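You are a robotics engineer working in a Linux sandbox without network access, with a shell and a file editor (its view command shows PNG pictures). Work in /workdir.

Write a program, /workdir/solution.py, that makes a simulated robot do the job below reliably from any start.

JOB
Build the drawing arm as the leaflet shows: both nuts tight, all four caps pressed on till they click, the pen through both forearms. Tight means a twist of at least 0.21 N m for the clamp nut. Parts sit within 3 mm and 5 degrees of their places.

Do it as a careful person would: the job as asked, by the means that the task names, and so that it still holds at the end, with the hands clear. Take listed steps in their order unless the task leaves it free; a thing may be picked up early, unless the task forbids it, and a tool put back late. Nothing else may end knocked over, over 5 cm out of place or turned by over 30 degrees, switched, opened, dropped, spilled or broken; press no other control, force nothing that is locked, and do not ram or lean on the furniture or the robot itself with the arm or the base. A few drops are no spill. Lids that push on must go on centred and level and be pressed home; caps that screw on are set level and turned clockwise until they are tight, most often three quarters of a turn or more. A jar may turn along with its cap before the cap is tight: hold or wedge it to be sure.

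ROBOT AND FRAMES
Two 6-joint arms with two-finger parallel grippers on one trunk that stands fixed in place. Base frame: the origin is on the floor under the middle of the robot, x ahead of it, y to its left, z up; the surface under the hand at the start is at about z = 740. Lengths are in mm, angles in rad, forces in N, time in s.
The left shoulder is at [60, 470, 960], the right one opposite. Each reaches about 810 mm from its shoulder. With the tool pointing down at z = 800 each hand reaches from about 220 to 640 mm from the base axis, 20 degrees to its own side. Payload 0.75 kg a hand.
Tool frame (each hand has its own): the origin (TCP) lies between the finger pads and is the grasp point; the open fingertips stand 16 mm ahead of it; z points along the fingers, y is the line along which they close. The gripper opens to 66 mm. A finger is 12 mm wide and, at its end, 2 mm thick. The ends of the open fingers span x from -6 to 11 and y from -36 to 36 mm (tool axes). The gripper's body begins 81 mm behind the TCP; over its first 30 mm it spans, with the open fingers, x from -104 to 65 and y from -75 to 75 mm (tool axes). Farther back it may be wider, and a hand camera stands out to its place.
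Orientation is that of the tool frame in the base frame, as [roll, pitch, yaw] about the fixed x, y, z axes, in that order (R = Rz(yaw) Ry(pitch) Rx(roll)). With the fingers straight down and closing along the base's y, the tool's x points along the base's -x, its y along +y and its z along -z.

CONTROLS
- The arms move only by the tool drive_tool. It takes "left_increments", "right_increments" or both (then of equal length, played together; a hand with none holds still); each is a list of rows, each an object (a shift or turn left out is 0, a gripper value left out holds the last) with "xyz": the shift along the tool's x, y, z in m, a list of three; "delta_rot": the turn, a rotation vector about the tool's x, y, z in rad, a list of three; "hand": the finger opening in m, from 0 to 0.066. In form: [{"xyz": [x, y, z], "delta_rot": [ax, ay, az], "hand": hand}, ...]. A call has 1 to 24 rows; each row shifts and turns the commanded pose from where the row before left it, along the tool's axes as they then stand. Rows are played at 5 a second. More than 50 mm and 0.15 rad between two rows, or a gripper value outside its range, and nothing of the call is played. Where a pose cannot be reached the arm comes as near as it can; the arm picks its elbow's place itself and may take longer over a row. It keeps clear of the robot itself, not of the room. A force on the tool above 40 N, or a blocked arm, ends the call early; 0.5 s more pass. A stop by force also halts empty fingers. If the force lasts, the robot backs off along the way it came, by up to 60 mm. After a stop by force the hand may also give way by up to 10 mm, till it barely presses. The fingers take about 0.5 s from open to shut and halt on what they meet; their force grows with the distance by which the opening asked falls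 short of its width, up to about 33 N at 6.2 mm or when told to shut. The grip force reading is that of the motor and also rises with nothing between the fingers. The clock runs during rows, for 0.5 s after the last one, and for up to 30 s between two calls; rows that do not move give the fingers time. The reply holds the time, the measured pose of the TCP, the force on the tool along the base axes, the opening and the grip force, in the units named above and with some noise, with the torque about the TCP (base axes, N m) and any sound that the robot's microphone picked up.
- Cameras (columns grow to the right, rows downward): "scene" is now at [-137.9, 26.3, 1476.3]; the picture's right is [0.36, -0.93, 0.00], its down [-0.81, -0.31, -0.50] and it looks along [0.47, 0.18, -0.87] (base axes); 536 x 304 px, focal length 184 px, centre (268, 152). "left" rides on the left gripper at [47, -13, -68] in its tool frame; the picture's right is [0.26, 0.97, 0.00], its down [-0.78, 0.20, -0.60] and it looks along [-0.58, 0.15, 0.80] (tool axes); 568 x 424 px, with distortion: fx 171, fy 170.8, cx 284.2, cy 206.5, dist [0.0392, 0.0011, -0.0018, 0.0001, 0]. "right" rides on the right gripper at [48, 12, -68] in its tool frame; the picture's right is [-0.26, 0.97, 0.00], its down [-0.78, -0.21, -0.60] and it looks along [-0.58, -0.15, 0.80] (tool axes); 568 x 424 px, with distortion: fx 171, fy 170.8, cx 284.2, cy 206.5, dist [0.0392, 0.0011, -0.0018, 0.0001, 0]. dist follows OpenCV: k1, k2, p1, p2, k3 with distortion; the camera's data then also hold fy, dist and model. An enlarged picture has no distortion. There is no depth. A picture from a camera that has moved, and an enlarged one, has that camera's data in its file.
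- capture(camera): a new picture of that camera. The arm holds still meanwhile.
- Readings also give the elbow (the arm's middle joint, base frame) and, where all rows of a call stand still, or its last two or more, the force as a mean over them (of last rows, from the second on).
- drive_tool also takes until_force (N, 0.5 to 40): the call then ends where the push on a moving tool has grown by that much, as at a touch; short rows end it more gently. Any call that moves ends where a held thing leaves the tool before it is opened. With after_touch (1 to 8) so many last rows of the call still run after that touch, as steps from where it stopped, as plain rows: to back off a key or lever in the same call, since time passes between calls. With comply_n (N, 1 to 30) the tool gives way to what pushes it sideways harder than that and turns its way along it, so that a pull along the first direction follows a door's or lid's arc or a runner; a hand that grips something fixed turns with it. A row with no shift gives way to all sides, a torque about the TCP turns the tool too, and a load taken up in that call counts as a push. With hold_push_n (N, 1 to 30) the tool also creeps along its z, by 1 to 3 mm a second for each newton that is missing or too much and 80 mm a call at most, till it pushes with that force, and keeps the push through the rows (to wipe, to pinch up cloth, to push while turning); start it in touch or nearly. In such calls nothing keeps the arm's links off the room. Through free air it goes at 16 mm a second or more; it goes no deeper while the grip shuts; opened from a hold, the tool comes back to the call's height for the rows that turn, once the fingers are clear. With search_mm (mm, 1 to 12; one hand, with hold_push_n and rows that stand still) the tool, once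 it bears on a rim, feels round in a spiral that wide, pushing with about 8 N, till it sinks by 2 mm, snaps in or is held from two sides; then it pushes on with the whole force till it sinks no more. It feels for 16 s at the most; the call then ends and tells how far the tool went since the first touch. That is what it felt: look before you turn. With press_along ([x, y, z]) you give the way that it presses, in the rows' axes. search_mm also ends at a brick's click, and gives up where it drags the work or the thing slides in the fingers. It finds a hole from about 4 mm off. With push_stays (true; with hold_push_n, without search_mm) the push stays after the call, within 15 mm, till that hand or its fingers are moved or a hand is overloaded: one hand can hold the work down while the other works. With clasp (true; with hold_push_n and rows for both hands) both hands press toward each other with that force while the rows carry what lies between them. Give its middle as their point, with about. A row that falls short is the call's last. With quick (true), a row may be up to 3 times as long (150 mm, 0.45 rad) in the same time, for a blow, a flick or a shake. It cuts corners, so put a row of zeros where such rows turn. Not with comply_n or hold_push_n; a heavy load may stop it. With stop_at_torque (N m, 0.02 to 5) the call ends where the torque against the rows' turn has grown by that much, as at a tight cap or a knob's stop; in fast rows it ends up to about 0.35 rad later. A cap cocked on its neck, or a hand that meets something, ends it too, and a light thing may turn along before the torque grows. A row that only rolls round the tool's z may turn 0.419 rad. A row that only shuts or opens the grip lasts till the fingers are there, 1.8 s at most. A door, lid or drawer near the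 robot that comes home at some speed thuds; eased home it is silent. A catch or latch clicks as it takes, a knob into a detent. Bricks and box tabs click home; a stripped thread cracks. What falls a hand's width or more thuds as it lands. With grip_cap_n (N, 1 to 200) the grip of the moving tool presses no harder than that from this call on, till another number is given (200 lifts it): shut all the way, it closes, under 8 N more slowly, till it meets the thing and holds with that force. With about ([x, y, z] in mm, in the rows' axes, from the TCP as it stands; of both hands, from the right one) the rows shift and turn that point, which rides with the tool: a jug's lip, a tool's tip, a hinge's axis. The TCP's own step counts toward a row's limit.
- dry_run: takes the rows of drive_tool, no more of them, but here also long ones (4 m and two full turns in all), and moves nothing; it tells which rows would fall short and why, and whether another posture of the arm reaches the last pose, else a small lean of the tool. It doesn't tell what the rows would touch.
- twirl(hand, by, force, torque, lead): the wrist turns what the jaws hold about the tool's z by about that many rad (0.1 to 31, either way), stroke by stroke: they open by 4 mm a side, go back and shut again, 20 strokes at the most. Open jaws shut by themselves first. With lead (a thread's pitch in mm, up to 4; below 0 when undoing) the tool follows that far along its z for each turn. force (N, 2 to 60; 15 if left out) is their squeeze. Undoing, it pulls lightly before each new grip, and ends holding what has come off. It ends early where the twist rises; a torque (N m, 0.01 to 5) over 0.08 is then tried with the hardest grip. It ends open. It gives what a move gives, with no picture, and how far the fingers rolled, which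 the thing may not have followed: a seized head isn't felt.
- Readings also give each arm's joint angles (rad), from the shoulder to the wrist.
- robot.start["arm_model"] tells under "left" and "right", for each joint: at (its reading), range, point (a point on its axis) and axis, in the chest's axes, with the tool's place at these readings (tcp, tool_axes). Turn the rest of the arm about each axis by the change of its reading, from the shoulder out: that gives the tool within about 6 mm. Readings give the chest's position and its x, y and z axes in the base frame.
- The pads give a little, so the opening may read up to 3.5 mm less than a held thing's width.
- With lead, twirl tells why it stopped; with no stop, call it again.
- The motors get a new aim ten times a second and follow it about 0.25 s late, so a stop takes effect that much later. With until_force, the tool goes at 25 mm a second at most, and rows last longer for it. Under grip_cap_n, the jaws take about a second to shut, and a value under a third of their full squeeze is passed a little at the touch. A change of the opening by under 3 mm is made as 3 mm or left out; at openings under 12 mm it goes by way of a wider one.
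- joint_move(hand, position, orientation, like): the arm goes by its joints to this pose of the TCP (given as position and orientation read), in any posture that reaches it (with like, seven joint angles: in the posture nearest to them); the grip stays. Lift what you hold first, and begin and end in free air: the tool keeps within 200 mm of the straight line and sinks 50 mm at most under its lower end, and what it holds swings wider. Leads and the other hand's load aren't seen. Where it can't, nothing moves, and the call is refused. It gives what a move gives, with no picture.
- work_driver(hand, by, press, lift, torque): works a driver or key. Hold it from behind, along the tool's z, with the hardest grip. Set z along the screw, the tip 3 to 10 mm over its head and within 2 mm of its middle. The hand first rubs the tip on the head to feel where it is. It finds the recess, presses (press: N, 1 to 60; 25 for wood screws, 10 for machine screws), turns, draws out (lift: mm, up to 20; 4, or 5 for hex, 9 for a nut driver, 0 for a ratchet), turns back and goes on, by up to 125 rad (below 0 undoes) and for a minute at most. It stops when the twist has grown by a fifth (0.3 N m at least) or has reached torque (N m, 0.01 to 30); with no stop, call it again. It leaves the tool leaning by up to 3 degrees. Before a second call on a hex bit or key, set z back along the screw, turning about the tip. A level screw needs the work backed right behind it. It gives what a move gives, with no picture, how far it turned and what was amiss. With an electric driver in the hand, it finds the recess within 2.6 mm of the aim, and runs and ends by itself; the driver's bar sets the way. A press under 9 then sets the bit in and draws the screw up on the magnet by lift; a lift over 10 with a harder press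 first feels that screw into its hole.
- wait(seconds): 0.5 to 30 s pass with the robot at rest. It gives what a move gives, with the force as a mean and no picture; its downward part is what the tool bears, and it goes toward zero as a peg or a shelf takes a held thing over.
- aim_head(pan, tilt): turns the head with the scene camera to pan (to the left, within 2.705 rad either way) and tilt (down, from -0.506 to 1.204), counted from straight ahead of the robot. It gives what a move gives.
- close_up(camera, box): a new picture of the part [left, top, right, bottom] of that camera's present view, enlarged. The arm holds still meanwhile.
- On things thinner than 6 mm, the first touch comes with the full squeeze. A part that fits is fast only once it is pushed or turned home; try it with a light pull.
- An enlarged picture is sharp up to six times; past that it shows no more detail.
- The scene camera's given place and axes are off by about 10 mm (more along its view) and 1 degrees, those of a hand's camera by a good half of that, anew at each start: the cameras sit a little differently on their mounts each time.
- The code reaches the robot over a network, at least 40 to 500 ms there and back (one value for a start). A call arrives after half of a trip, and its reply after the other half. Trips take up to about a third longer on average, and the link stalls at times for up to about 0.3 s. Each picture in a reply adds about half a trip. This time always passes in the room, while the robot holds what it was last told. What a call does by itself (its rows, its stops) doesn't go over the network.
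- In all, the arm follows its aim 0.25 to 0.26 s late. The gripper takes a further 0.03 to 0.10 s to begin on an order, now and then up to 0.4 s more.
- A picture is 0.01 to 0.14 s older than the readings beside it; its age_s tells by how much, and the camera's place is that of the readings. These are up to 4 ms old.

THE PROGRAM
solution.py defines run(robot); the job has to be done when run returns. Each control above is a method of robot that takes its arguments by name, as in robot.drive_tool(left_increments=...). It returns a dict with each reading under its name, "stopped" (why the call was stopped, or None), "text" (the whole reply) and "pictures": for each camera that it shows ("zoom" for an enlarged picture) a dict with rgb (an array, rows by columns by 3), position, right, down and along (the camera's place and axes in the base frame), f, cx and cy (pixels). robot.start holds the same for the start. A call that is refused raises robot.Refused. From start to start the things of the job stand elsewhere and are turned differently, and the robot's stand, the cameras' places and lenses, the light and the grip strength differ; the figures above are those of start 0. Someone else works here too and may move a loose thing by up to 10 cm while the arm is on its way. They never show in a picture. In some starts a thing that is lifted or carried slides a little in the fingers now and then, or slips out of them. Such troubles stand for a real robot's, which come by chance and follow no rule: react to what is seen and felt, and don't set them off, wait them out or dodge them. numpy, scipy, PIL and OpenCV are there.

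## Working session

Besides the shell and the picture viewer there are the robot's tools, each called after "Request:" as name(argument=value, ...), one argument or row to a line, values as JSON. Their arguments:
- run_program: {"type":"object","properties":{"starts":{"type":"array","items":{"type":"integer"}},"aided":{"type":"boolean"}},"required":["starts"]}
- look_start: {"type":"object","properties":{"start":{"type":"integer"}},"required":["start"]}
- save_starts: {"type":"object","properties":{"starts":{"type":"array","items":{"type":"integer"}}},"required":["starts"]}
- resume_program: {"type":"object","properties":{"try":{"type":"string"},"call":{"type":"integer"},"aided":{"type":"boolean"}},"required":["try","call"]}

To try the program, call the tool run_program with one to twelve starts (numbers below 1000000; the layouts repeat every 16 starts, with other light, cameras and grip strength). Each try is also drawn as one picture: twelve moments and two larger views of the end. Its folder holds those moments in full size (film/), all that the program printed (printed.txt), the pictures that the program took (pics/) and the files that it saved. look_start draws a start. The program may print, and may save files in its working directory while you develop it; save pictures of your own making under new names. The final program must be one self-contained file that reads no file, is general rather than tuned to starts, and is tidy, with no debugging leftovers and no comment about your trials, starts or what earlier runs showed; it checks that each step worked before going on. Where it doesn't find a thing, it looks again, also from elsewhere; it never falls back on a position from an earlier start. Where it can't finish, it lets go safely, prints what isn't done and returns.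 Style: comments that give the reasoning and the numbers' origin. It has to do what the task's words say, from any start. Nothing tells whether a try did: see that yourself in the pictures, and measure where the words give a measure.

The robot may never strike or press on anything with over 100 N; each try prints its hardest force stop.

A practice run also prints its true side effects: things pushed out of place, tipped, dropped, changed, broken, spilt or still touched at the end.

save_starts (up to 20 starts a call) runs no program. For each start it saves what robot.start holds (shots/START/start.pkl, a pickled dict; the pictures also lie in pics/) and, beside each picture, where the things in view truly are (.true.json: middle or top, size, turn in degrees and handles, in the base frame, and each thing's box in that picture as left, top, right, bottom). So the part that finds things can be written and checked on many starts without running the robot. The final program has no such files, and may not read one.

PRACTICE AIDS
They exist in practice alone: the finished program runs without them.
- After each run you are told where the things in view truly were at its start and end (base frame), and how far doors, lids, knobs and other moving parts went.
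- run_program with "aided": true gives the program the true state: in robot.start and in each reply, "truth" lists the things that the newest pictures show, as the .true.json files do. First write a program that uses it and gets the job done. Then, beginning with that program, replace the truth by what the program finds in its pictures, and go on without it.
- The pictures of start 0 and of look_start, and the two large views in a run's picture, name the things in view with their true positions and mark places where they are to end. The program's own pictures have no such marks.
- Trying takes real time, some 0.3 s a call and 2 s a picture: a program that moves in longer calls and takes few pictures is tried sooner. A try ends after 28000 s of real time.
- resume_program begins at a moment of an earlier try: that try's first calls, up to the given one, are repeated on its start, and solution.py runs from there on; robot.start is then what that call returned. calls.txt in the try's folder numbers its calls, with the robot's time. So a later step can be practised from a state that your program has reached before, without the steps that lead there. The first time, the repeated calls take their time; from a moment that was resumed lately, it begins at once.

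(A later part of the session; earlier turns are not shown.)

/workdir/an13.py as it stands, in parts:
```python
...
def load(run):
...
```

Request:
run_program(
  starts=[85,86,87,88,89,90,91,92,93,94],
  aided=false,
)

```text
start 85: the program ran to its end; ended at 1923 s after 849 calls; force stops 0; side effects: none; picture: runs/033_start85/film.png
truly, at the start (base frame, mm): drawing slate middle [365.0, 200.0, 761.0], turned -90.0 degrees; servo motor middle [435.0, 134.0, 780.0], turned 94.0 degrees; upper arm middle [485.0, 297.0, 768.0], turned -90.0 degrees; spacer ring middle [268.0, -17.0, 748.0], turned 100.0 degrees; footed forearm middle [565.0, 281.0, 775.0], turned -90.0 degrees; servo motor middle [424.0, -219.0, 780.0], turned 158.0 degrees; upper arm middle [430.0, 297.0, 768.0], turned -90.0 degrees; spacer ring middle [623.0, -505.0, 745.0], turned -49.0 degrees; plain forearm middle [495.0, -304.0, 763.0], turned -90.0 degrees; clamp bar middle [575.0, -290.0, 762.0], turned -90.0 degrees; felt pen middle [574.0, -420.0, 802.0], turned -90.0 degrees; shaft cap middle [339.0, 87.0, 756.0], turned -58.0 degrees; clamp nut middle [582.0, 189.0, 757.0], turned -174.0 degrees; shaft cap middle [457.0, 224.0, 756.0], turned -134.0 degrees; elbow cap middle [403.0, -534.0, 746.0], turned 145.0 degrees; clamp nut middle [495.0, -420.0, 757.0], turned -90.0 degrees
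truly, at the end (base frame, mm): drawing slate middle [317.0, -2.0, 763.0], turned 89.0 degrees; servo motor middle [446.0, 26.0, 790.0], turned -91.0 degrees; upper arm middle [412.0, -57.0, 815.0], turned -135.0 degrees; spacer ring middle [392.0, 74.0, 820.0], turned -29.0 degrees; footed forearm middle [355.0, 35.0, 791.0], turned -133.0 degrees; servo motor middle [445.0, -33.0, 790.0], turned -90.0 degrees; upper arm middle [414.0, 50.0, 815.0], turned 133.0 degrees; spacer ring middle [389.0, -80.0, 809.0], turned -93.0 degrees; plain forearm middle [354.0, -40.0, 820.0], turned 132.0 degrees; clamp bar middle [459.0, -3.0, 800.0], turned -91.0 degrees; felt pen middle [320.0, -2.0, 818.0], turned -35.0 degrees; shaft cap middle [435.0, -33.0, 819.0], turned -7.0 degrees; clamp nut middle [460.0, 53.0, 810.0], turned 126.0 degrees; shaft cap middle [436.0, 26.0, 819.0], turned -39.0 degrees; clamp nut middle [459.0, -61.0, 811.0], turned -30.0 degrees
The drawing arm is built.

start 86: the program ran to its end; ended at 2129 s after 958 calls; force stops 0; side effects: none; picture: runs/033_start86/film.png
truly, at the start (base frame, mm): drawing slate middle [365.0, 300.0, 761.0], turned -90.0 degrees; servo motor middle [239.0, 164.0, 750.0], turned -22.0 degrees; upper arm middle [485.0, 397.0, 768.0], turned -90.0 degrees; spacer ring middle [296.0, -42.0, 755.0], turned -39.0 degrees; footed forearm middle [565.0, 381.0, 775.0], turned -90.0 degrees; servo motor middle [414.0, 190.0, 780.0], turned 110.0 degrees; upper arm middle [430.0, 397.0, 768.0], turned -90.0 degrees; spacer ring middle [420.0, -250.0, 755.0], turned -90.0 degrees; plain forearm middle [495.0, -204.0, 763.0], turned -90.0 degrees; clamp bar middle [575.0, -190.0, 762.0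], turned -90.0 degrees; felt pen middle [574.0, -320.0, 802.0], turned -90.0 degrees; shaft cap middle [332.0, 216.0, 756.0], turned 61.0 degrees; elbow cap middle [372.0, -407.0, 746.0], turned -102.0 degrees; clamp nut middle [620.0, -71.0, 757.0], turned 167.0 degrees; shaft cap middle [273.0, 18.0, 746.0], turned -70.0 degrees; elbow cap middle [522.0, -428.0, 746.0], turned 85.0 degrees
truly, at the end (base frame, mm): drawing slate middle [314.0, 10.0, 763.0], turned 91.0 degrees; servo motor middle [443.0, -17.0, 790.0], turned -89.0 degrees; upper arm middle [411.0, -42.0, 815.0], turned -132.0 degrees; spacer ring middle [385.0, 88.0, 819.0], turned -63.0 degrees; footed forearm middle [350.0, 47.0, 790.0], turned -131.0 degrees; servo motor middle [442.0, 42.0, 790.0], turned -89.0 degrees; upper arm middle [408.0, 65.0, 815.0], turned 136.0 degrees; spacer ring middle [389.0, -66.0, 809.0], turned -66.0 degrees; plain forearm middle [352.0, -28.0, 821.0], turned 134.0 degrees; clamp bar middle [456.0, 14.0, 800.0], turned -89.0 degrees; felt pen middle [316.0, 9.0, 818.0], turned -49.0 degrees; shaft cap middle [432.0, 42.0, 819.0], turned -164.0 degrees; elbow cap middle [385.0, 88.0, 831.0], turned -146.0 degrees; clamp nut middle [455.0, 70.0, 810.0], turned 108.0 degrees; shaft cap middle [433.0, -18.0, 819.0], turned 41.0 degrees; elbow cap middle [389.0, -66.0, 832.0], turned -137.0 degrees
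Could not fit the left shaft cap: the shaft cap is not where it was.
The drawing arm is built.

start 87: the program ran to its end; ended at 2040 s after 892 calls; force stops 0; side effects: none; picture: runs/033_start87/film.png
truly, at the start (base frame, mm): drawing slate middle [415.0, 250.0, 761.0], turned -90.0 degrees; servo motor middle [456.0, 150.0, 780.0], turned -118.0 degrees; upper arm middle [535.0, 347.0, 768.0], turned -90.0 degrees; footed forearm middle [615.0, 331.0, 775.0], turned -90.0 degrees; servo motor middle [345.0, -142.0, 780.0], turned 44.0 degrees; upper arm middle [480.0, 347.0, 768.0], turned -90.0 degrees; plain forearm middle [545.0, -254.0, 763.0], turned -90.0 degrees; clamp bar middle [625.0, -240.0, 762.0], turned -90.0 degrees; felt pen middle [624.0, -370.0, 802.0], turned -90.0 degrees; shaft cap middle [358.0, 135.0, 756.0], turned -33.0 degrees; elbow cap middle [475.0, -493.0, 746.0], turned 84.0 degrees; clamp nut middle [634.0, 134.0, 757.0], turned -134.0 degrees; shaft cap middle [377.0, -31.0, 756.0], turned -65.0 degrees; elbow cap middle [359.0, -454.0, 746.0], turned -44.0 degrees; clamp nut middle [545.0, -370.0, 757.0], turned -90.0 degrees; plotter base middle [523.0, 0.0, 784.0], turned -90.0 degrees
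truly, at the end (base frame, mm): drawing slate middle [331.0, 6.0, 763.0], turned 84.0 degrees; servo motor middle [463.0, 22.0, 790.0], turned -96.0 degrees; upper arm middle [422.0, -58.0, 815.0], turned -139.0 degrees; footed forearm middle [373.0, 39.0, 790.0], turned -138.0 degrees; servo motor middle [456.0, -38.0, 790.0], turned -96.0 degrees; upper arm middle [433.0, 49.0, 815.0], turned 128.0 degrees; spacer ring middle [397.0, -79.0, 809.0], turned -87.0 degrees; plain forearm middle [365.0, -37.0, 821.0], turned 127.0 degrees; clamp bar middle [473.0, -8.0, 800.0], turned -97.0 degrees; felt pen middle [334.0, 4.0, 818.0], turned -45.0 degrees; shaft cap middle [453.0, 23.0, 819.0], turned 79.0 degrees; clamp nut middle [480.0, 47.0, 810.0], turned 31.0 degrees; shaft cap middle [446.0, -37.0, 819.0], turned -150.0 degrees; clamp nut middle [467.0, -66.0, 811.0], turned 31.0 degrees
The drawing arm is built.

start 88: the program ran to its end; ended at 1936 s after 899 calls; force stops 0; side effects: none; picture: runs/033_start88/film.png
truly, at the start (base frame, mm): drawing slate middle [365.0, 150.0, 761.0], turned -90.0 degrees; servo motor middle [295.0, 57.0, 780.0], turned -8.0 degrees; upper arm middle [485.0, 247.0, 768.0], turned -90.0 degrees; spacer ring middle [453.0, -335.0, 755.0], turned 115.0 degrees; footed forearm middle [565.0, 231.0, 775.0], turned -90.0 degrees; servo motor middle [419.0, -273.0, 780.0], turned 16.0 degrees; upper arm middle [430.0, 247.0, 768.0], turned -90.0 degrees; spacer ring middle [420.0, -400.0, 755.0], turned -90.0 degrees; plain forearm middle [495.0, -354.0, 763.0], turned -90.0 degrees; clamp bar middle [575.0, -340.0, 762.0], turned -90.0 degrees; felt pen middle [574.0, -470.0, 802.0], turned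 -90.0 degrees; shaft cap middle [503.0, 98.0, 756.0], turned 26.0 degrees; elbow cap middle [355.0, -400.0, 756.0], turned -90.0 degrees; clamp nut middle [577.0, 136.0, 757.0], turned 89.0 degrees; elbow cap middle [409.0, -556.0, 746.0], turned -25.0 degrees; clamp nut middle [495.0, -470.0, 757.0], turned -90.0 degrees
truly, at the end (base frame, mm): drawing slate middle [332.0, -15.0, 763.0], turned 90.0 degrees; servo motor middle [461.0, 15.0, 790.0], turned -90.0 degrees; upper arm middle [429.0, -69.0, 815.0], turned -133.0 degrees; spacer ring middle [406.0, 63.0, 820.0], turned -56.0 degrees; footed forearm middle [370.0, 23.0, 791.0], turned -132.0 degrees; servo motor middle [461.0, -45.0, 790.0], turned -90.0 degrees; upper arm middle [428.0, 39.0, 815.0], turned 133.0 degrees; spacer ring middle [406.0, -92.0, 809.0], turned -48.0 degrees; plain forearm middle [371.0, -53.0, 821.0], turned 132.0 degrees; clamp bar middle [474.0, -14.0, 800.0], turned 90.0 degrees; felt pen middle [336.0, -14.0, 818.0], turned 65.0 degrees; shaft cap middle [451.0, -45.0, 819.0], turned -155.0 degrees; clamp nut middle [474.0, 42.0, 810.0], turned -13.0 degrees; elbow cap middle [406.0, -93.0, 832.0], turned 52.0 degrees; clamp nut middle [475.0, -72.0, 811.0], turned -21.0 degrees
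Could not fit the left elbow cap: the left elbow cap is not in its place.
Could not press the left elbow cap home: the left elbow cap is not where it was.
The drawing arm is built.

start 89: the program ran to its end; ended at 1896 s after 914 calls; force stops 0; side effects: none; picture: runs/033_start89/film.png
truly, at the start (base frame, mm): drawing slate middle [365.0, 300.0, 761.0], turned -90.0 degrees; servo motor middle [264.0, 106.0, 775.0], turned 129.0 degrees; upper arm middle [485.0, 397.0, 768.0], turned -90.0 degrees; spacer ring middle [447.0, -223.0, 755.0], turned -128.0 degrees; footed forearm middle [565.0, 381.0, 775.0], turned -90.0 degrees; servo motor middle [299.0, -192.0, 780.0], turned 139.0 degrees; upper arm middle [430.0, 397.0, 768.0], turned -90.0 degrees; spacer ring middle [510.0, -409.0, 745.0], turned -164.0 degrees; plain forearm middle [495.0, -204.0, 763.0], turned -90.0 degrees; clamp bar middle [575.0, -190.0, 762.0], turned -90.0 degrees; felt pen middle [574.0, -320.0, 802.0], turned -90.0 degrees; shaft cap middle [417.0, 177.0, 756.0], turned 34.0 degrees; elbow cap middle [259.0, -298.0, 746.0], turned 32.0 degrees; clamp nut middle [520.0, 186.0, 757.0], turned 28.0 degrees; shaft cap middle [297.0, 266.0, 756.0], turned 108.0 degrees; elbow cap middle [353.0, -408.0, 746.0], turned 143.0 degrees
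truly, at the end (base frame, mm): drawing slate middle [315.0, -1.0, 763.0], turned 88.0 degrees; servo motor middle [444.0, 25.0, 790.0], turned -92.0 degrees; upper arm middle [413.0, 50.0, 815.0], turned 132.0 degrees; spacer ring middle [391.0, 74.0, 820.0], turned 164.0 degrees; footed forearm middle [354.0, 35.0, 791.0], turned -133.0 degrees; servo motor middle [443.0, -35.0, 790.0], turned -91.0 degrees; upper arm middle [410.0, -58.0, 815.0], turned -135.0 degrees; spacer ring middle [387.0, -81.0, 809.0], turned -50.0 degrees; plain forearm middle [353.0, -41.0, 820.0], turned 130.0 degrees; clamp bar middle [457.0, -5.0, 800.0], turned -92.0 degrees; felt pen middle [320.0, -2.0, 818.0], turned 21.0 degrees; shaft cap middle [433.0, -35.0, 819.0], turned 144.0 degrees; elbow cap middle [391.0, 74.0, 832.0], turned -103.0 degrees; clamp nut middle [459.0, 52.0, 811.0], turned -34.0 degrees; shaft cap middle [434.0, 25.0, 819.0], turned -117.0 degrees; elbow cap middle [387.0, -82.0, 832.0], turned 156.0 degrees
Could not fit the pen: slice step cannot be zero.
Could not fit the pen: slice step cannot be zero.
Could not fit the pen: the pen is not in its place.
The drawing arm is built.

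start 90: the program ran to its end; ended at 2106 s after 1027 calls; force stops 0; side effects: none; picture: runs/033_start90/film.png
truly, at the start (base frame, mm): drawing slate middle [415.0, 250.0, 761.0], turned -90.0 degrees; servo motor middle [500.0, 145.0, 780.0], turned 49.0 degrees; upper arm middle [535.0, 347.0, 768.0], turned -90.0 degrees; spacer ring middle [451.0, -151.0, 755.0], turned 162.0 degrees; footed forearm middle [615.0, 331.0, 775.0], turned -90.0 degrees; servo motor middle [362.0, -238.0, 780.0], turned 116.0 degrees; upper arm middle [480.0, 347.0, 768.0], turned -90.0 degrees; spacer ring middle [470.0, -300.0, 755.0], turned -90.0 degrees; plain forearm middle [545.0, -254.0, 763.0], turned -90.0 degrees; clamp bar middle [625.0, -240.0, 762.0], turned -90.0 degrees; felt pen middle [624.0, -370.0, 802.0], turned -90.0 degrees; shaft cap middle [323.0, -33.0, 746.0], turned -16.0 degrees; elbow cap middle [320.0, -393.0, 746.0], turned 166.0 degrees; clamp nut middle [659.0, 205.0, 757.0], turned 92.0 degrees; shaft cap middle [323.0, 205.0, 746.0], turned -164.0 degrees; elbow cap middle [405.0, -350.0, 756.0], turned -90.0 degrees
truly, at the end (base frame, mm): drawing slate middle [321.0, 3.0, 763.0], turned 93.0 degrees; servo motor middle [449.0, 40.0, 790.0], turned -87.0 degrees; upper arm middle [415.0, 62.0, 815.0], turned 137.0 degrees; footed forearm middle [358.0, 43.0, 791.0], turned -129.0 degrees; servo motor middle [452.0, -20.0, 790.0], turned -87.0 degrees; upper arm middle [420.0, -45.0, 815.0], turned -131.0 degrees; plain forearm middle [361.0, -32.0, 821.0], turned 135.0 degrees; clamp bar middle [465.0, 11.0, 800.0], turned -87.0 degrees; felt pen middle [325.0, 4.0, 818.0], turned -101.0 degrees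; shaft cap middle [442.0, -20.0, 819.0], turned 1.0 degrees; clamp nut middle [461.0, 68.0, 811.0], turned -85.0 degrees; shaft cap middle [439.0, 40.0, 819.0], turned 5.0 degrees; clamp nut middle [467.0, -46.0, 810.0], turned -121.0 degrees
Could not fit the left upper arm: the left upper arm is not in its place.
The drawing arm is built.

start 91: the program ran to its end; ended at 2099 s after 922 calls; force stops 0; side effects: none; picture: runs/033_start91/film.png
truly, at the start (base frame, mm): drawing slate middle [365.0, 300.0, 761.0], turned -90.0 degrees; servo motor middle [301.0, -13.0, 780.0], turned -87.0 degrees; upper arm middle [485.0, 397.0, 768.0], turned -90.0 degrees; spacer ring middle [421.0, -159.0, 755.0], turned -76.0 degrees; footed forearm middle [565.0, 381.0, 775.0], turned -90.0 degrees; servo motor middle [457.0, -84.0, 780.0], turned -10.0 degrees; upper arm middle [430.0, 397.0, 768.0], turned -90.0 degrees; spacer ring middle [420.0, -250.0, 755.0], turned -90.0 degrees; plain forearm middle [495.0, -204.0, 763.0], turned -90.0 degrees; clamp bar middle [575.0, -190.0, 762.0], turned -90.0 degrees; felt pen middle [574.0, -320.0, 802.0], turned -90.0 degrees; shaft cap middle [305.0, 155.0, 756.0], turned -114.0 degrees; elbow cap middle [355.0, -250.0, 756.0], turned -90.0 degrees; clamp nut middle [635.0, 320.0, 757.0], turned 170.0 degrees; shaft cap middle [328.0, 62.0, 756.0], turned 132.0 degrees; elbow cap middle [326.0, -408.0, 746.0], turned -160.0 degrees
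truly, at the end (base frame, mm): drawing slate middle [327.0, 11.0, 763.0], turned 90.0 degrees; servo motor middle [455.0, -18.0, 790.0], turned -90.0 degrees; upper arm middle [423.0, -42.0, 815.0], turned -133.0 degrees; spacer ring middle [400.0, 90.0, 820.0], turned -122.0 degrees; footed forearm middle [364.0, 50.0, 791.0], turned -132.0 degrees; upper arm middle [423.0, 66.0, 815.0], turned 133.0 degrees; spacer ring middle [400.0, -65.0, 809.0], turned 73.0 degrees; plain forearm middle [365.0, -26.0, 820.0], turned 132.0 degrees; clamp bar middle [470.0, 13.0, 800.0], turned -90.0 degrees; felt pen middle [331.0, 12.0, 818.0], turned -43.0 degrees; shaft cap middle [445.0, -18.0, 819.0], turned 11.0 degrees; elbow cap middle [400.0, 90.0, 832.0], turned -130.0 degrees; clamp nut middle [469.0, 69.0, 811.0], turned 86.0 degrees; shaft cap middle [445.0, 42.0, 819.0], turned 101.0 degrees; elbow cap middle [400.0, -66.0, 831.0], turned -131.0 degrees; clamp nut middle [470.0, -45.0, 810.0], turned 108.0 degrees
The drawing arm is built.

start 92: the program ran to its end; ended at 2704 s after 1085 calls; force stops 1, the hardest at 40 N; side effects: none; picture: runs/033_start92/film.png
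truly, at the start (base frame, mm): drawing slate middle [315.0, 150.0, 761.0], turned -90.0 degrees; servo motor middle [408.0, 54.0, 780.0], turned -128.0 degrees; upper arm middle [435.0, 247.0, 768.0], turned -90.0 degrees; spacer ring middle [265.0, -250.0, 755.0], turned 60.0 degrees; footed forearm middle [515.0, 231.0, 775.0], turned -90.0 degrees; servo motor middle [282.0, -295.0, 780.0], turned 66.0 degrees; upper arm middle [380.0, 247.0, 768.0], turned -90.0 degrees; spacer ring middle [370.0, -400.0, 755.0], turned -90.0 degrees; plain forearm middle [445.0, -354.0, 763.0], turned -90.0 degrees; clamp bar middle [525.0, -340.0, 762.0], turned -90.0 degrees; felt pen middle [524.0, -470.0, 802.0], turned -90.0 degrees; shaft cap middle [312.0, 37.0, 756.0], turned 130.0 degrees; elbow cap middle [305.0, -400.0, 756.0], turned -90.0 degrees; clamp nut middle [497.0, 64.0, 757.0], turned -64.0 degrees; elbow cap middle [374.0, -558.0, 746.0], turned 37.0 degrees; clamp nut middle [445.0, -470.0, 757.0], turned -90.0 degrees
truly, at the end (base frame, mm): drawing slate middle [330.0, -16.0, 763.0], turned 94.0 degrees; servo motor middle [456.0, 22.0, 790.0], turned -87.0 degrees; upper arm middle [429.0, -64.0, 815.0], turned -129.0 degrees; footed forearm middle [365.0, 23.0, 790.0], turned -128.0 degrees; servo motor middle [460.0, -37.0, 790.0], turned -86.0 degrees; upper arm middle [422.0, 44.0, 815.0], turned 137.0 degrees; spacer ring middle [408.0, -89.0, 809.0], turned 107.0 degrees; plain forearm middle [370.0, -52.0, 821.0], turned 136.0 degrees; clamp bar middle [471.0, -7.0, 800.0], turned 94.0 degrees; felt pen middle [333.0, -16.0, 818.0], turned 121.0 degrees; shaft cap middle [450.0, -38.0, 819.0], turned -88.0 degrees; clamp nut middle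 [468.0, 50.0, 810.0], turned -57.0 degrees; elbow cap middle [409.0, -89.0, 832.0], turned 122.0 degrees; clamp nut middle [475.0, -63.0, 811.0], turned -37.0 degrees
Could not bring the base within reach: the left arm was stopped: stopped in row 4 (left hand): the force on the tool passed its limit at 40 N (the readings are from after the stop); the commanded pose is now the measured one.
Could not bring the base within reach: something is under the left hand.
Could not bring the base within reach: something is under the left hand.
Could not fit the slate: the slate is not where it was.
Could not fit the slate: the slate is not where it was.
Could not fit the slate: the slate is not where it was.
Could not fit the slate: no way was found to take the slate.
Could not fit the slate: the slate is not where it was.
The drawing arm is built.

start 93: the program ran to its end; ended at 2352 s after 1016 calls; force stops 0; side effects: none; picture: runs/033_start93/film.png
truly, at the start (base frame, mm): drawing slate middle [465.0, 100.0, 761.0], turned -90.0 degrees; servo motor middle [460.0, -3.0, 780.0], turned -20.0 degrees; upper arm middle [585.0, 197.0, 768.0], turned -90.0 degrees; spacer ring middle [475.0, -322.0, 755.0], turned 110.0 degrees; footed forearm middle [665.0, 181.0, 775.0], turned -90.0 degrees; servo motor middle [394.0, -236.0, 780.0], turned -172.0 degrees; upper arm middle [530.0, 197.0, 768.0], turned -90.0 degrees; spacer ring middle [520.0, -450.0, 755.0], turned -90.0 degrees; plain forearm middle [595.0, -404.0, 763.0], turned -90.0 degrees; clamp bar middle [675.0, -390.0, 762.0], turned -90.0 degrees; felt pen middle [674.0, -520.0, 802.0], turned -90.0 degrees; shaft cap middle [545.0, 14.0, 756.0], turned 113.0 degrees;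 elbow cap middle [455.0, -450.0, 756.0], turned -90.0 degrees; clamp nut middle [655.0, 48.0, 757.0], turned -178.0 degrees; shaft cap middle [406.0, -26.0, 756.0], turned -48.0 degrees; elbow cap middle [357.0, -454.0, 746.0], turned 72.0 degrees
truly, at the end (base frame, mm): drawing slate middle [376.0, -73.0, 763.0], turned -94.0 degrees; servo motor middle [506.0, -53.0, 790.0], turned -94.0 degrees; upper arm middle [475.0, -26.0, 815.0], turned 129.0 degrees; spacer ring middle [455.0, -1.0, 820.0], turned 70.0 degrees; footed forearm middle [415.0, -37.0, 791.0], turned -138.0 degrees; servo motor middle [502.0, -112.0, 790.0], turned -93.0 degrees; upper arm middle [467.0, -133.0, 815.0], turned -139.0 degrees; spacer ring middle [443.0, -154.0, 809.0], turned -29.0 degrees; plain forearm middle [410.0, -112.0, 820.0], turned 128.0 degrees; clamp bar middle [517.0, -83.0, 800.0], turned -94.0 degrees; felt pen middle [378.0, -72.0, 818.0], turned 63.0 degrees; shaft cap middle [496.0, -52.0, 819.0], turned -50.0 degrees; clamp nut middle [522.0, -26.0, 810.0], turned -49.0 degrees; shaft cap middle [492.0, -112.0, 819.0], turned 10.0 degrees; elbow cap middle [442.0, -155.0, 831.0], turned -8.0 degrees; clamp nut middle [514.0, -140.0, 811.0], turned -82.0 degrees
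Could not fit the pen: the pen is not in the hand as it should be.
The drawing arm is built.

start 94: the program ran to its end; ended at 2971 s after 1248 calls; force stops 0; side effects: none; picture: runs/033_start94/film.png
truly, at the start (base frame, mm): drawing slate middle [365.0, 200.0, 761.0], turned -90.0 degrees; servo motor middle [308.0, -32.0, 780.0], turned 0.0 degrees; upper arm middle [485.0, 297.0, 768.0], turned -90.0 degrees; spacer ring middle [306.0, -253.0, 755.0], turned 65.0 degrees; footed forearm middle [565.0, 281.0, 775.0], turned -90.0 degrees; servo motor middle [260.0, -99.0, 774.0], turned 82.0 degrees; upper arm middle [430.0, 297.0, 768.0], turned -90.0 degrees; spacer ring middle [420.0, -350.0, 755.0], turned -90.0 degrees; plain forearm middle [495.0, -304.0, 763.0], turned -90.0 degrees; clamp bar middle [575.0, -290.0, 762.0], turned -90.0 degrees; felt pen middle [574.0, -420.0, 802.0], turned -90.0 degrees; shaft cap middle [348.0, 94.0, 756.0], turned 85.0 degrees; elbow cap middle [355.0, -350.0, 756.0], turned -90.0 degrees; clamp nut middle [579.0, 176.0, 757.0], turned 132.0 degrees; elbow cap middle [355.0, -400.0, 756.0], turned -90.0 degrees; clamp nut middle [480.0, -516.0, 747.0], turned -70.0 degrees
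truly, at the end (base frame, mm): drawing slate middle [333.0, 4.0, 763.0], turned 89.0 degrees; servo motor middle [462.0, 30.0, 790.0], turned -91.0 degrees; upper arm middle [431.0, 55.0, 815.0], turned 131.0 degrees; spacer ring middle [410.0, 80.0, 820.0], turned -13.0 degrees; footed forearm middle [373.0, 41.0, 791.0], turned -134.0 degrees; servo motor middle [461.0, -29.0, 790.0], turned -91.0 degrees; upper arm middle [428.0, -52.0, 815.0], turned -135.0 degrees; spacer ring middle [405.0, -75.0, 809.0], turned 83.0 degrees; plain forearm middle [371.0, -35.0, 820.0], turned 130.0 degrees; clamp bar middle [475.0, 1.0, 800.0], turned -91.0 degrees; felt pen middle [337.0, 4.0, 818.0], turned -132.0 degrees; shaft cap middle [451.0, -29.0, 819.0], turned 100.0 degrees; elbow cap middle [410.0, 80.0, 832.0], turned 1.0 degrees; clamp nut middle [477.0, 57.0, 810.0], turned 5.0 degrees; elbow cap middle [405.0, -76.0, 832.0], turned -111.0 degrees; clamp nut middle [474.0, -57.0, 811.0], turned -158.0 degrees
Could not fit the right servo: the servo has turned in the hand.
Could not fit the left elbow cap: the left elbow cap is not in its place.
Could not fit the left elbow cap: the elbow cap has turned in the hand.
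Could not fit the left elbow cap: the left elbow cap is not in its place.
The drawing arm is built.
```

```bash
cd /workdir; ls runs/033_start85 runs/033_start85/film; python3 -c "
import cv2
im=cv2.imread('runs/033_start85/film.png'); print(im.shape)"
```

```text
runs/033_start85:
calls.txt
film
film.png
pics
printed.txt
solution.py

runs/033_start85/film:
00_0s.png
01_42s.png
02_98s.png
03_184s.png
04_296s.png
05_462s.png
06_636s.png
07_828s.png
08_1026s.png
09_1267s.png
10_1564s.png
11_1923s.png
(1000, 1280, 3)
```

View /workdir/runs/033_start92/film.png

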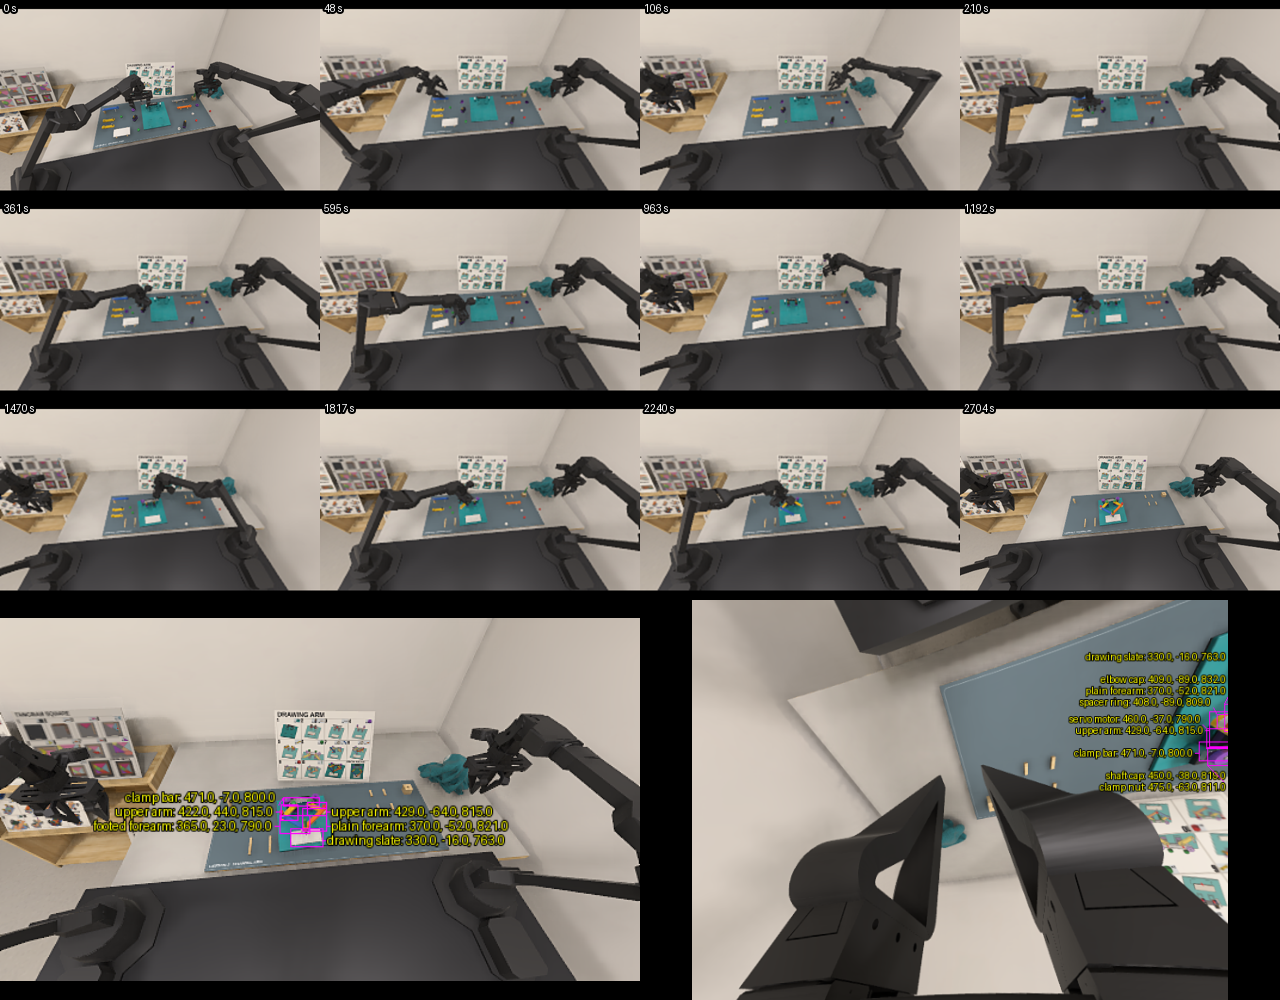

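```bash
cd /workdir && cat > endpics.py <<'E'
import sys,glob,os,cv2,numpy as np,json
runs=sorted(glob.glob(f'runs/{sys.argv[1]}_start*'),key=lambda r:int(r.split('start')[1]))
def pics(r): return sorted((f for f in glob.glob(r+'/pics/*.png') if '000_' not in f),key=lambda f:int(os.path.basename(f).split('_')[0]))
ims=[]
for r in runs:
    best=[]
    for f in pics(r)[-9:]:
        im=cv2.imread(f); h=cv2.cvtColor(im,cv2.COLOR_BGR2HSV)
        def blobs(m): 
            n,_,st,_=cv2.connectedComponentsWithStats(cv2.morphologyEx(m.astype(np.uint8),cv2.MORPH_OPEN,np.ones((3,3)))); return min((st[1:,4]>40).sum(),3)
        red=((h[...,0]<5)|(h[...,0]>172))&(h[...,1]>120); green=(h[...,0]>50)&(h[...,0]<78)&(h[...,1]>80)
        best.append((min(blobs(red),2)*2+blobs(green)+len(best)*.01,f))
    f=max(best)[1]; im=cv2.resize(cv2.rotate(cv2.imread(f),cv2.ROTATE_180),(480,358))
    cv2.putText(im,r[5:]+' '+os.path.basename(f)+f' of {len(pics(r))}',(4,16),0,.5,(0,255,255),1); ims.append(im)
while len(ims)%4: ims.append(ims[0]*0)
cv2.imwrite('/tmp/m.png',np.vstack([np.hstack(ims[i:i+4]) for i in range(0,len(ims),4)]))
E
python3 endpics.py 033; head -5 runs/033_start85/calls.txt; cat runs/033_start92/printed.txt | cut -c1-120; ls runs/033_start92/pics | tail -3
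```

```text
1 2.1 s joint_move
2 3.8 s joint_move
3 5.0 s aim_head
4 5.2 s capture
5 5.5 s close_up
Could not bring the base within reach: the left arm was stopped: stopped in row 4 (left hand): the force on the tool pas
Could not bring the base within reach: something is under the left hand.
Could not bring the base within reach: something is under the left hand.
Could not fit the slate: the slate is not where it was.
Could not fit the slate: the slate is not where it was.
Could not fit the slate: the slate is not where it was.
Could not fit the slate: no way was found to take the slate.
Could not fit the slate: the slate is not where it was.
The drawing arm is built.
994_zoom.png
997_zoom.json
997_zoom.png
```

View /tmp/m.png

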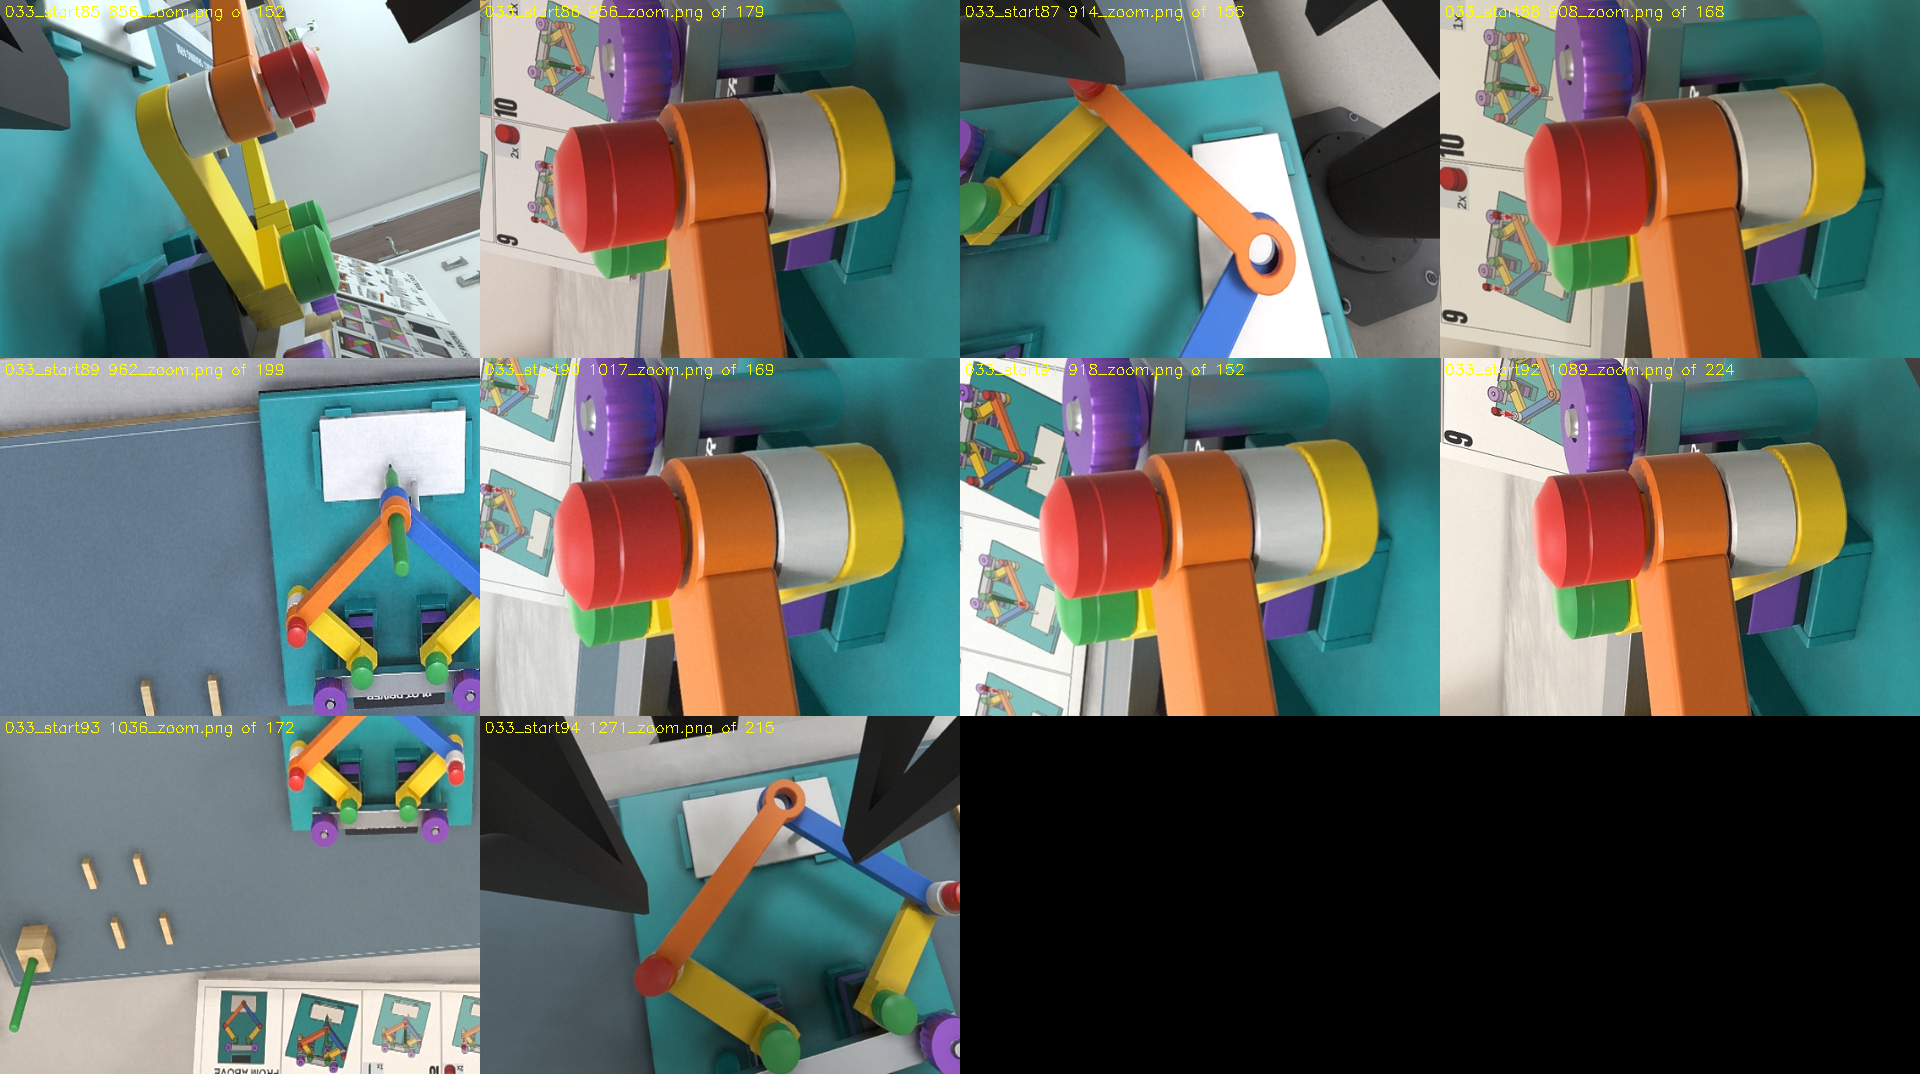

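```bash
cd /workdir && cat > endfilm.py <<'E'
import sys,glob,cv2,numpy as np
ims=[]
for r in sorted(glob.glob(f'runs/{sys.argv[1]}_start*'),key=lambda r:int(r.split('start')[1])):
    im=cv2.imread(sorted(glob.glob(r+'/film/*.png'))[-1]); h=cv2.cvtColor(im,cv2.COLOR_BGR2HSV)
    m=((h[...,0]>82)&(h[...,0]<98)&(h[...,1]>130)).astype(np.uint8); y=((h[...,0]>20)&(h[...,0]<31)&(h[...,1]>150)).astype(np.float32)
    s=cv2.blur(y,(35,35))*cv2.blur(m.astype(np.float32),(45,45)); v,u=np.unravel_index(s.argmax(),s.shape)
    c=cv2.resize(cv2.getRectSubPix(im,(64,64),(float(u),float(v))),(384,384),interpolation=cv2.INTER_CUBIC); cv2.putText(c,r[5:],(4,16),0,.5,(0,255,255),1); ims.append(c)
print(im.shape)
while len(ims)%5: ims.append(ims[0]*0)
cv2.imwrite('/tmp/m.png',np.vstack([np.hstack(ims[i:i+5]) for i in range(0,len(ims),5)]))
E
python3 endfilm.py 033; cat > seq.py <<'E'
import sys,glob,os,cv2,numpy as np,json
r,lo,hi=sys.argv[1],int(sys.argv[2]),int(sys.argv[3]); r='runs/'+r
calls=[int(l.split()[0]) for l in open(r+'/calls.txt') if 'close_up' in l or 'capture' in l]
fs=sorted((f for f in glob.glob(r+'/pics/*.png') if '000_' not in f),key=lambda f:int(os.path.basename(f).split('_')[0]))
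ims=[]
for c,f in zip(calls,fs):
    if lo<=c<=hi and (json.load(open(f[:-3]+'json'))['position'][2]<1350 or len(sys.argv)>4):
        im=cv2.resize(cv2.rotate(cv2.imread(f),cv2.ROTATE_180),(320,239)); cv2.putText(im,str(c),(4,16),0,.6,(0,255,255),2); ims.append(im)
print(len(ims))
while len(ims)%6: ims.append(ims[0]*0)
cv2.imwrite('/tmp/s.png',np.vstack([np.hstack(ims[i:i+6]) for i in range(0,len(ims),6)]))
E
python3 seq.py 033_start92 56 330
```

```text
(400, 640, 3)
30
```

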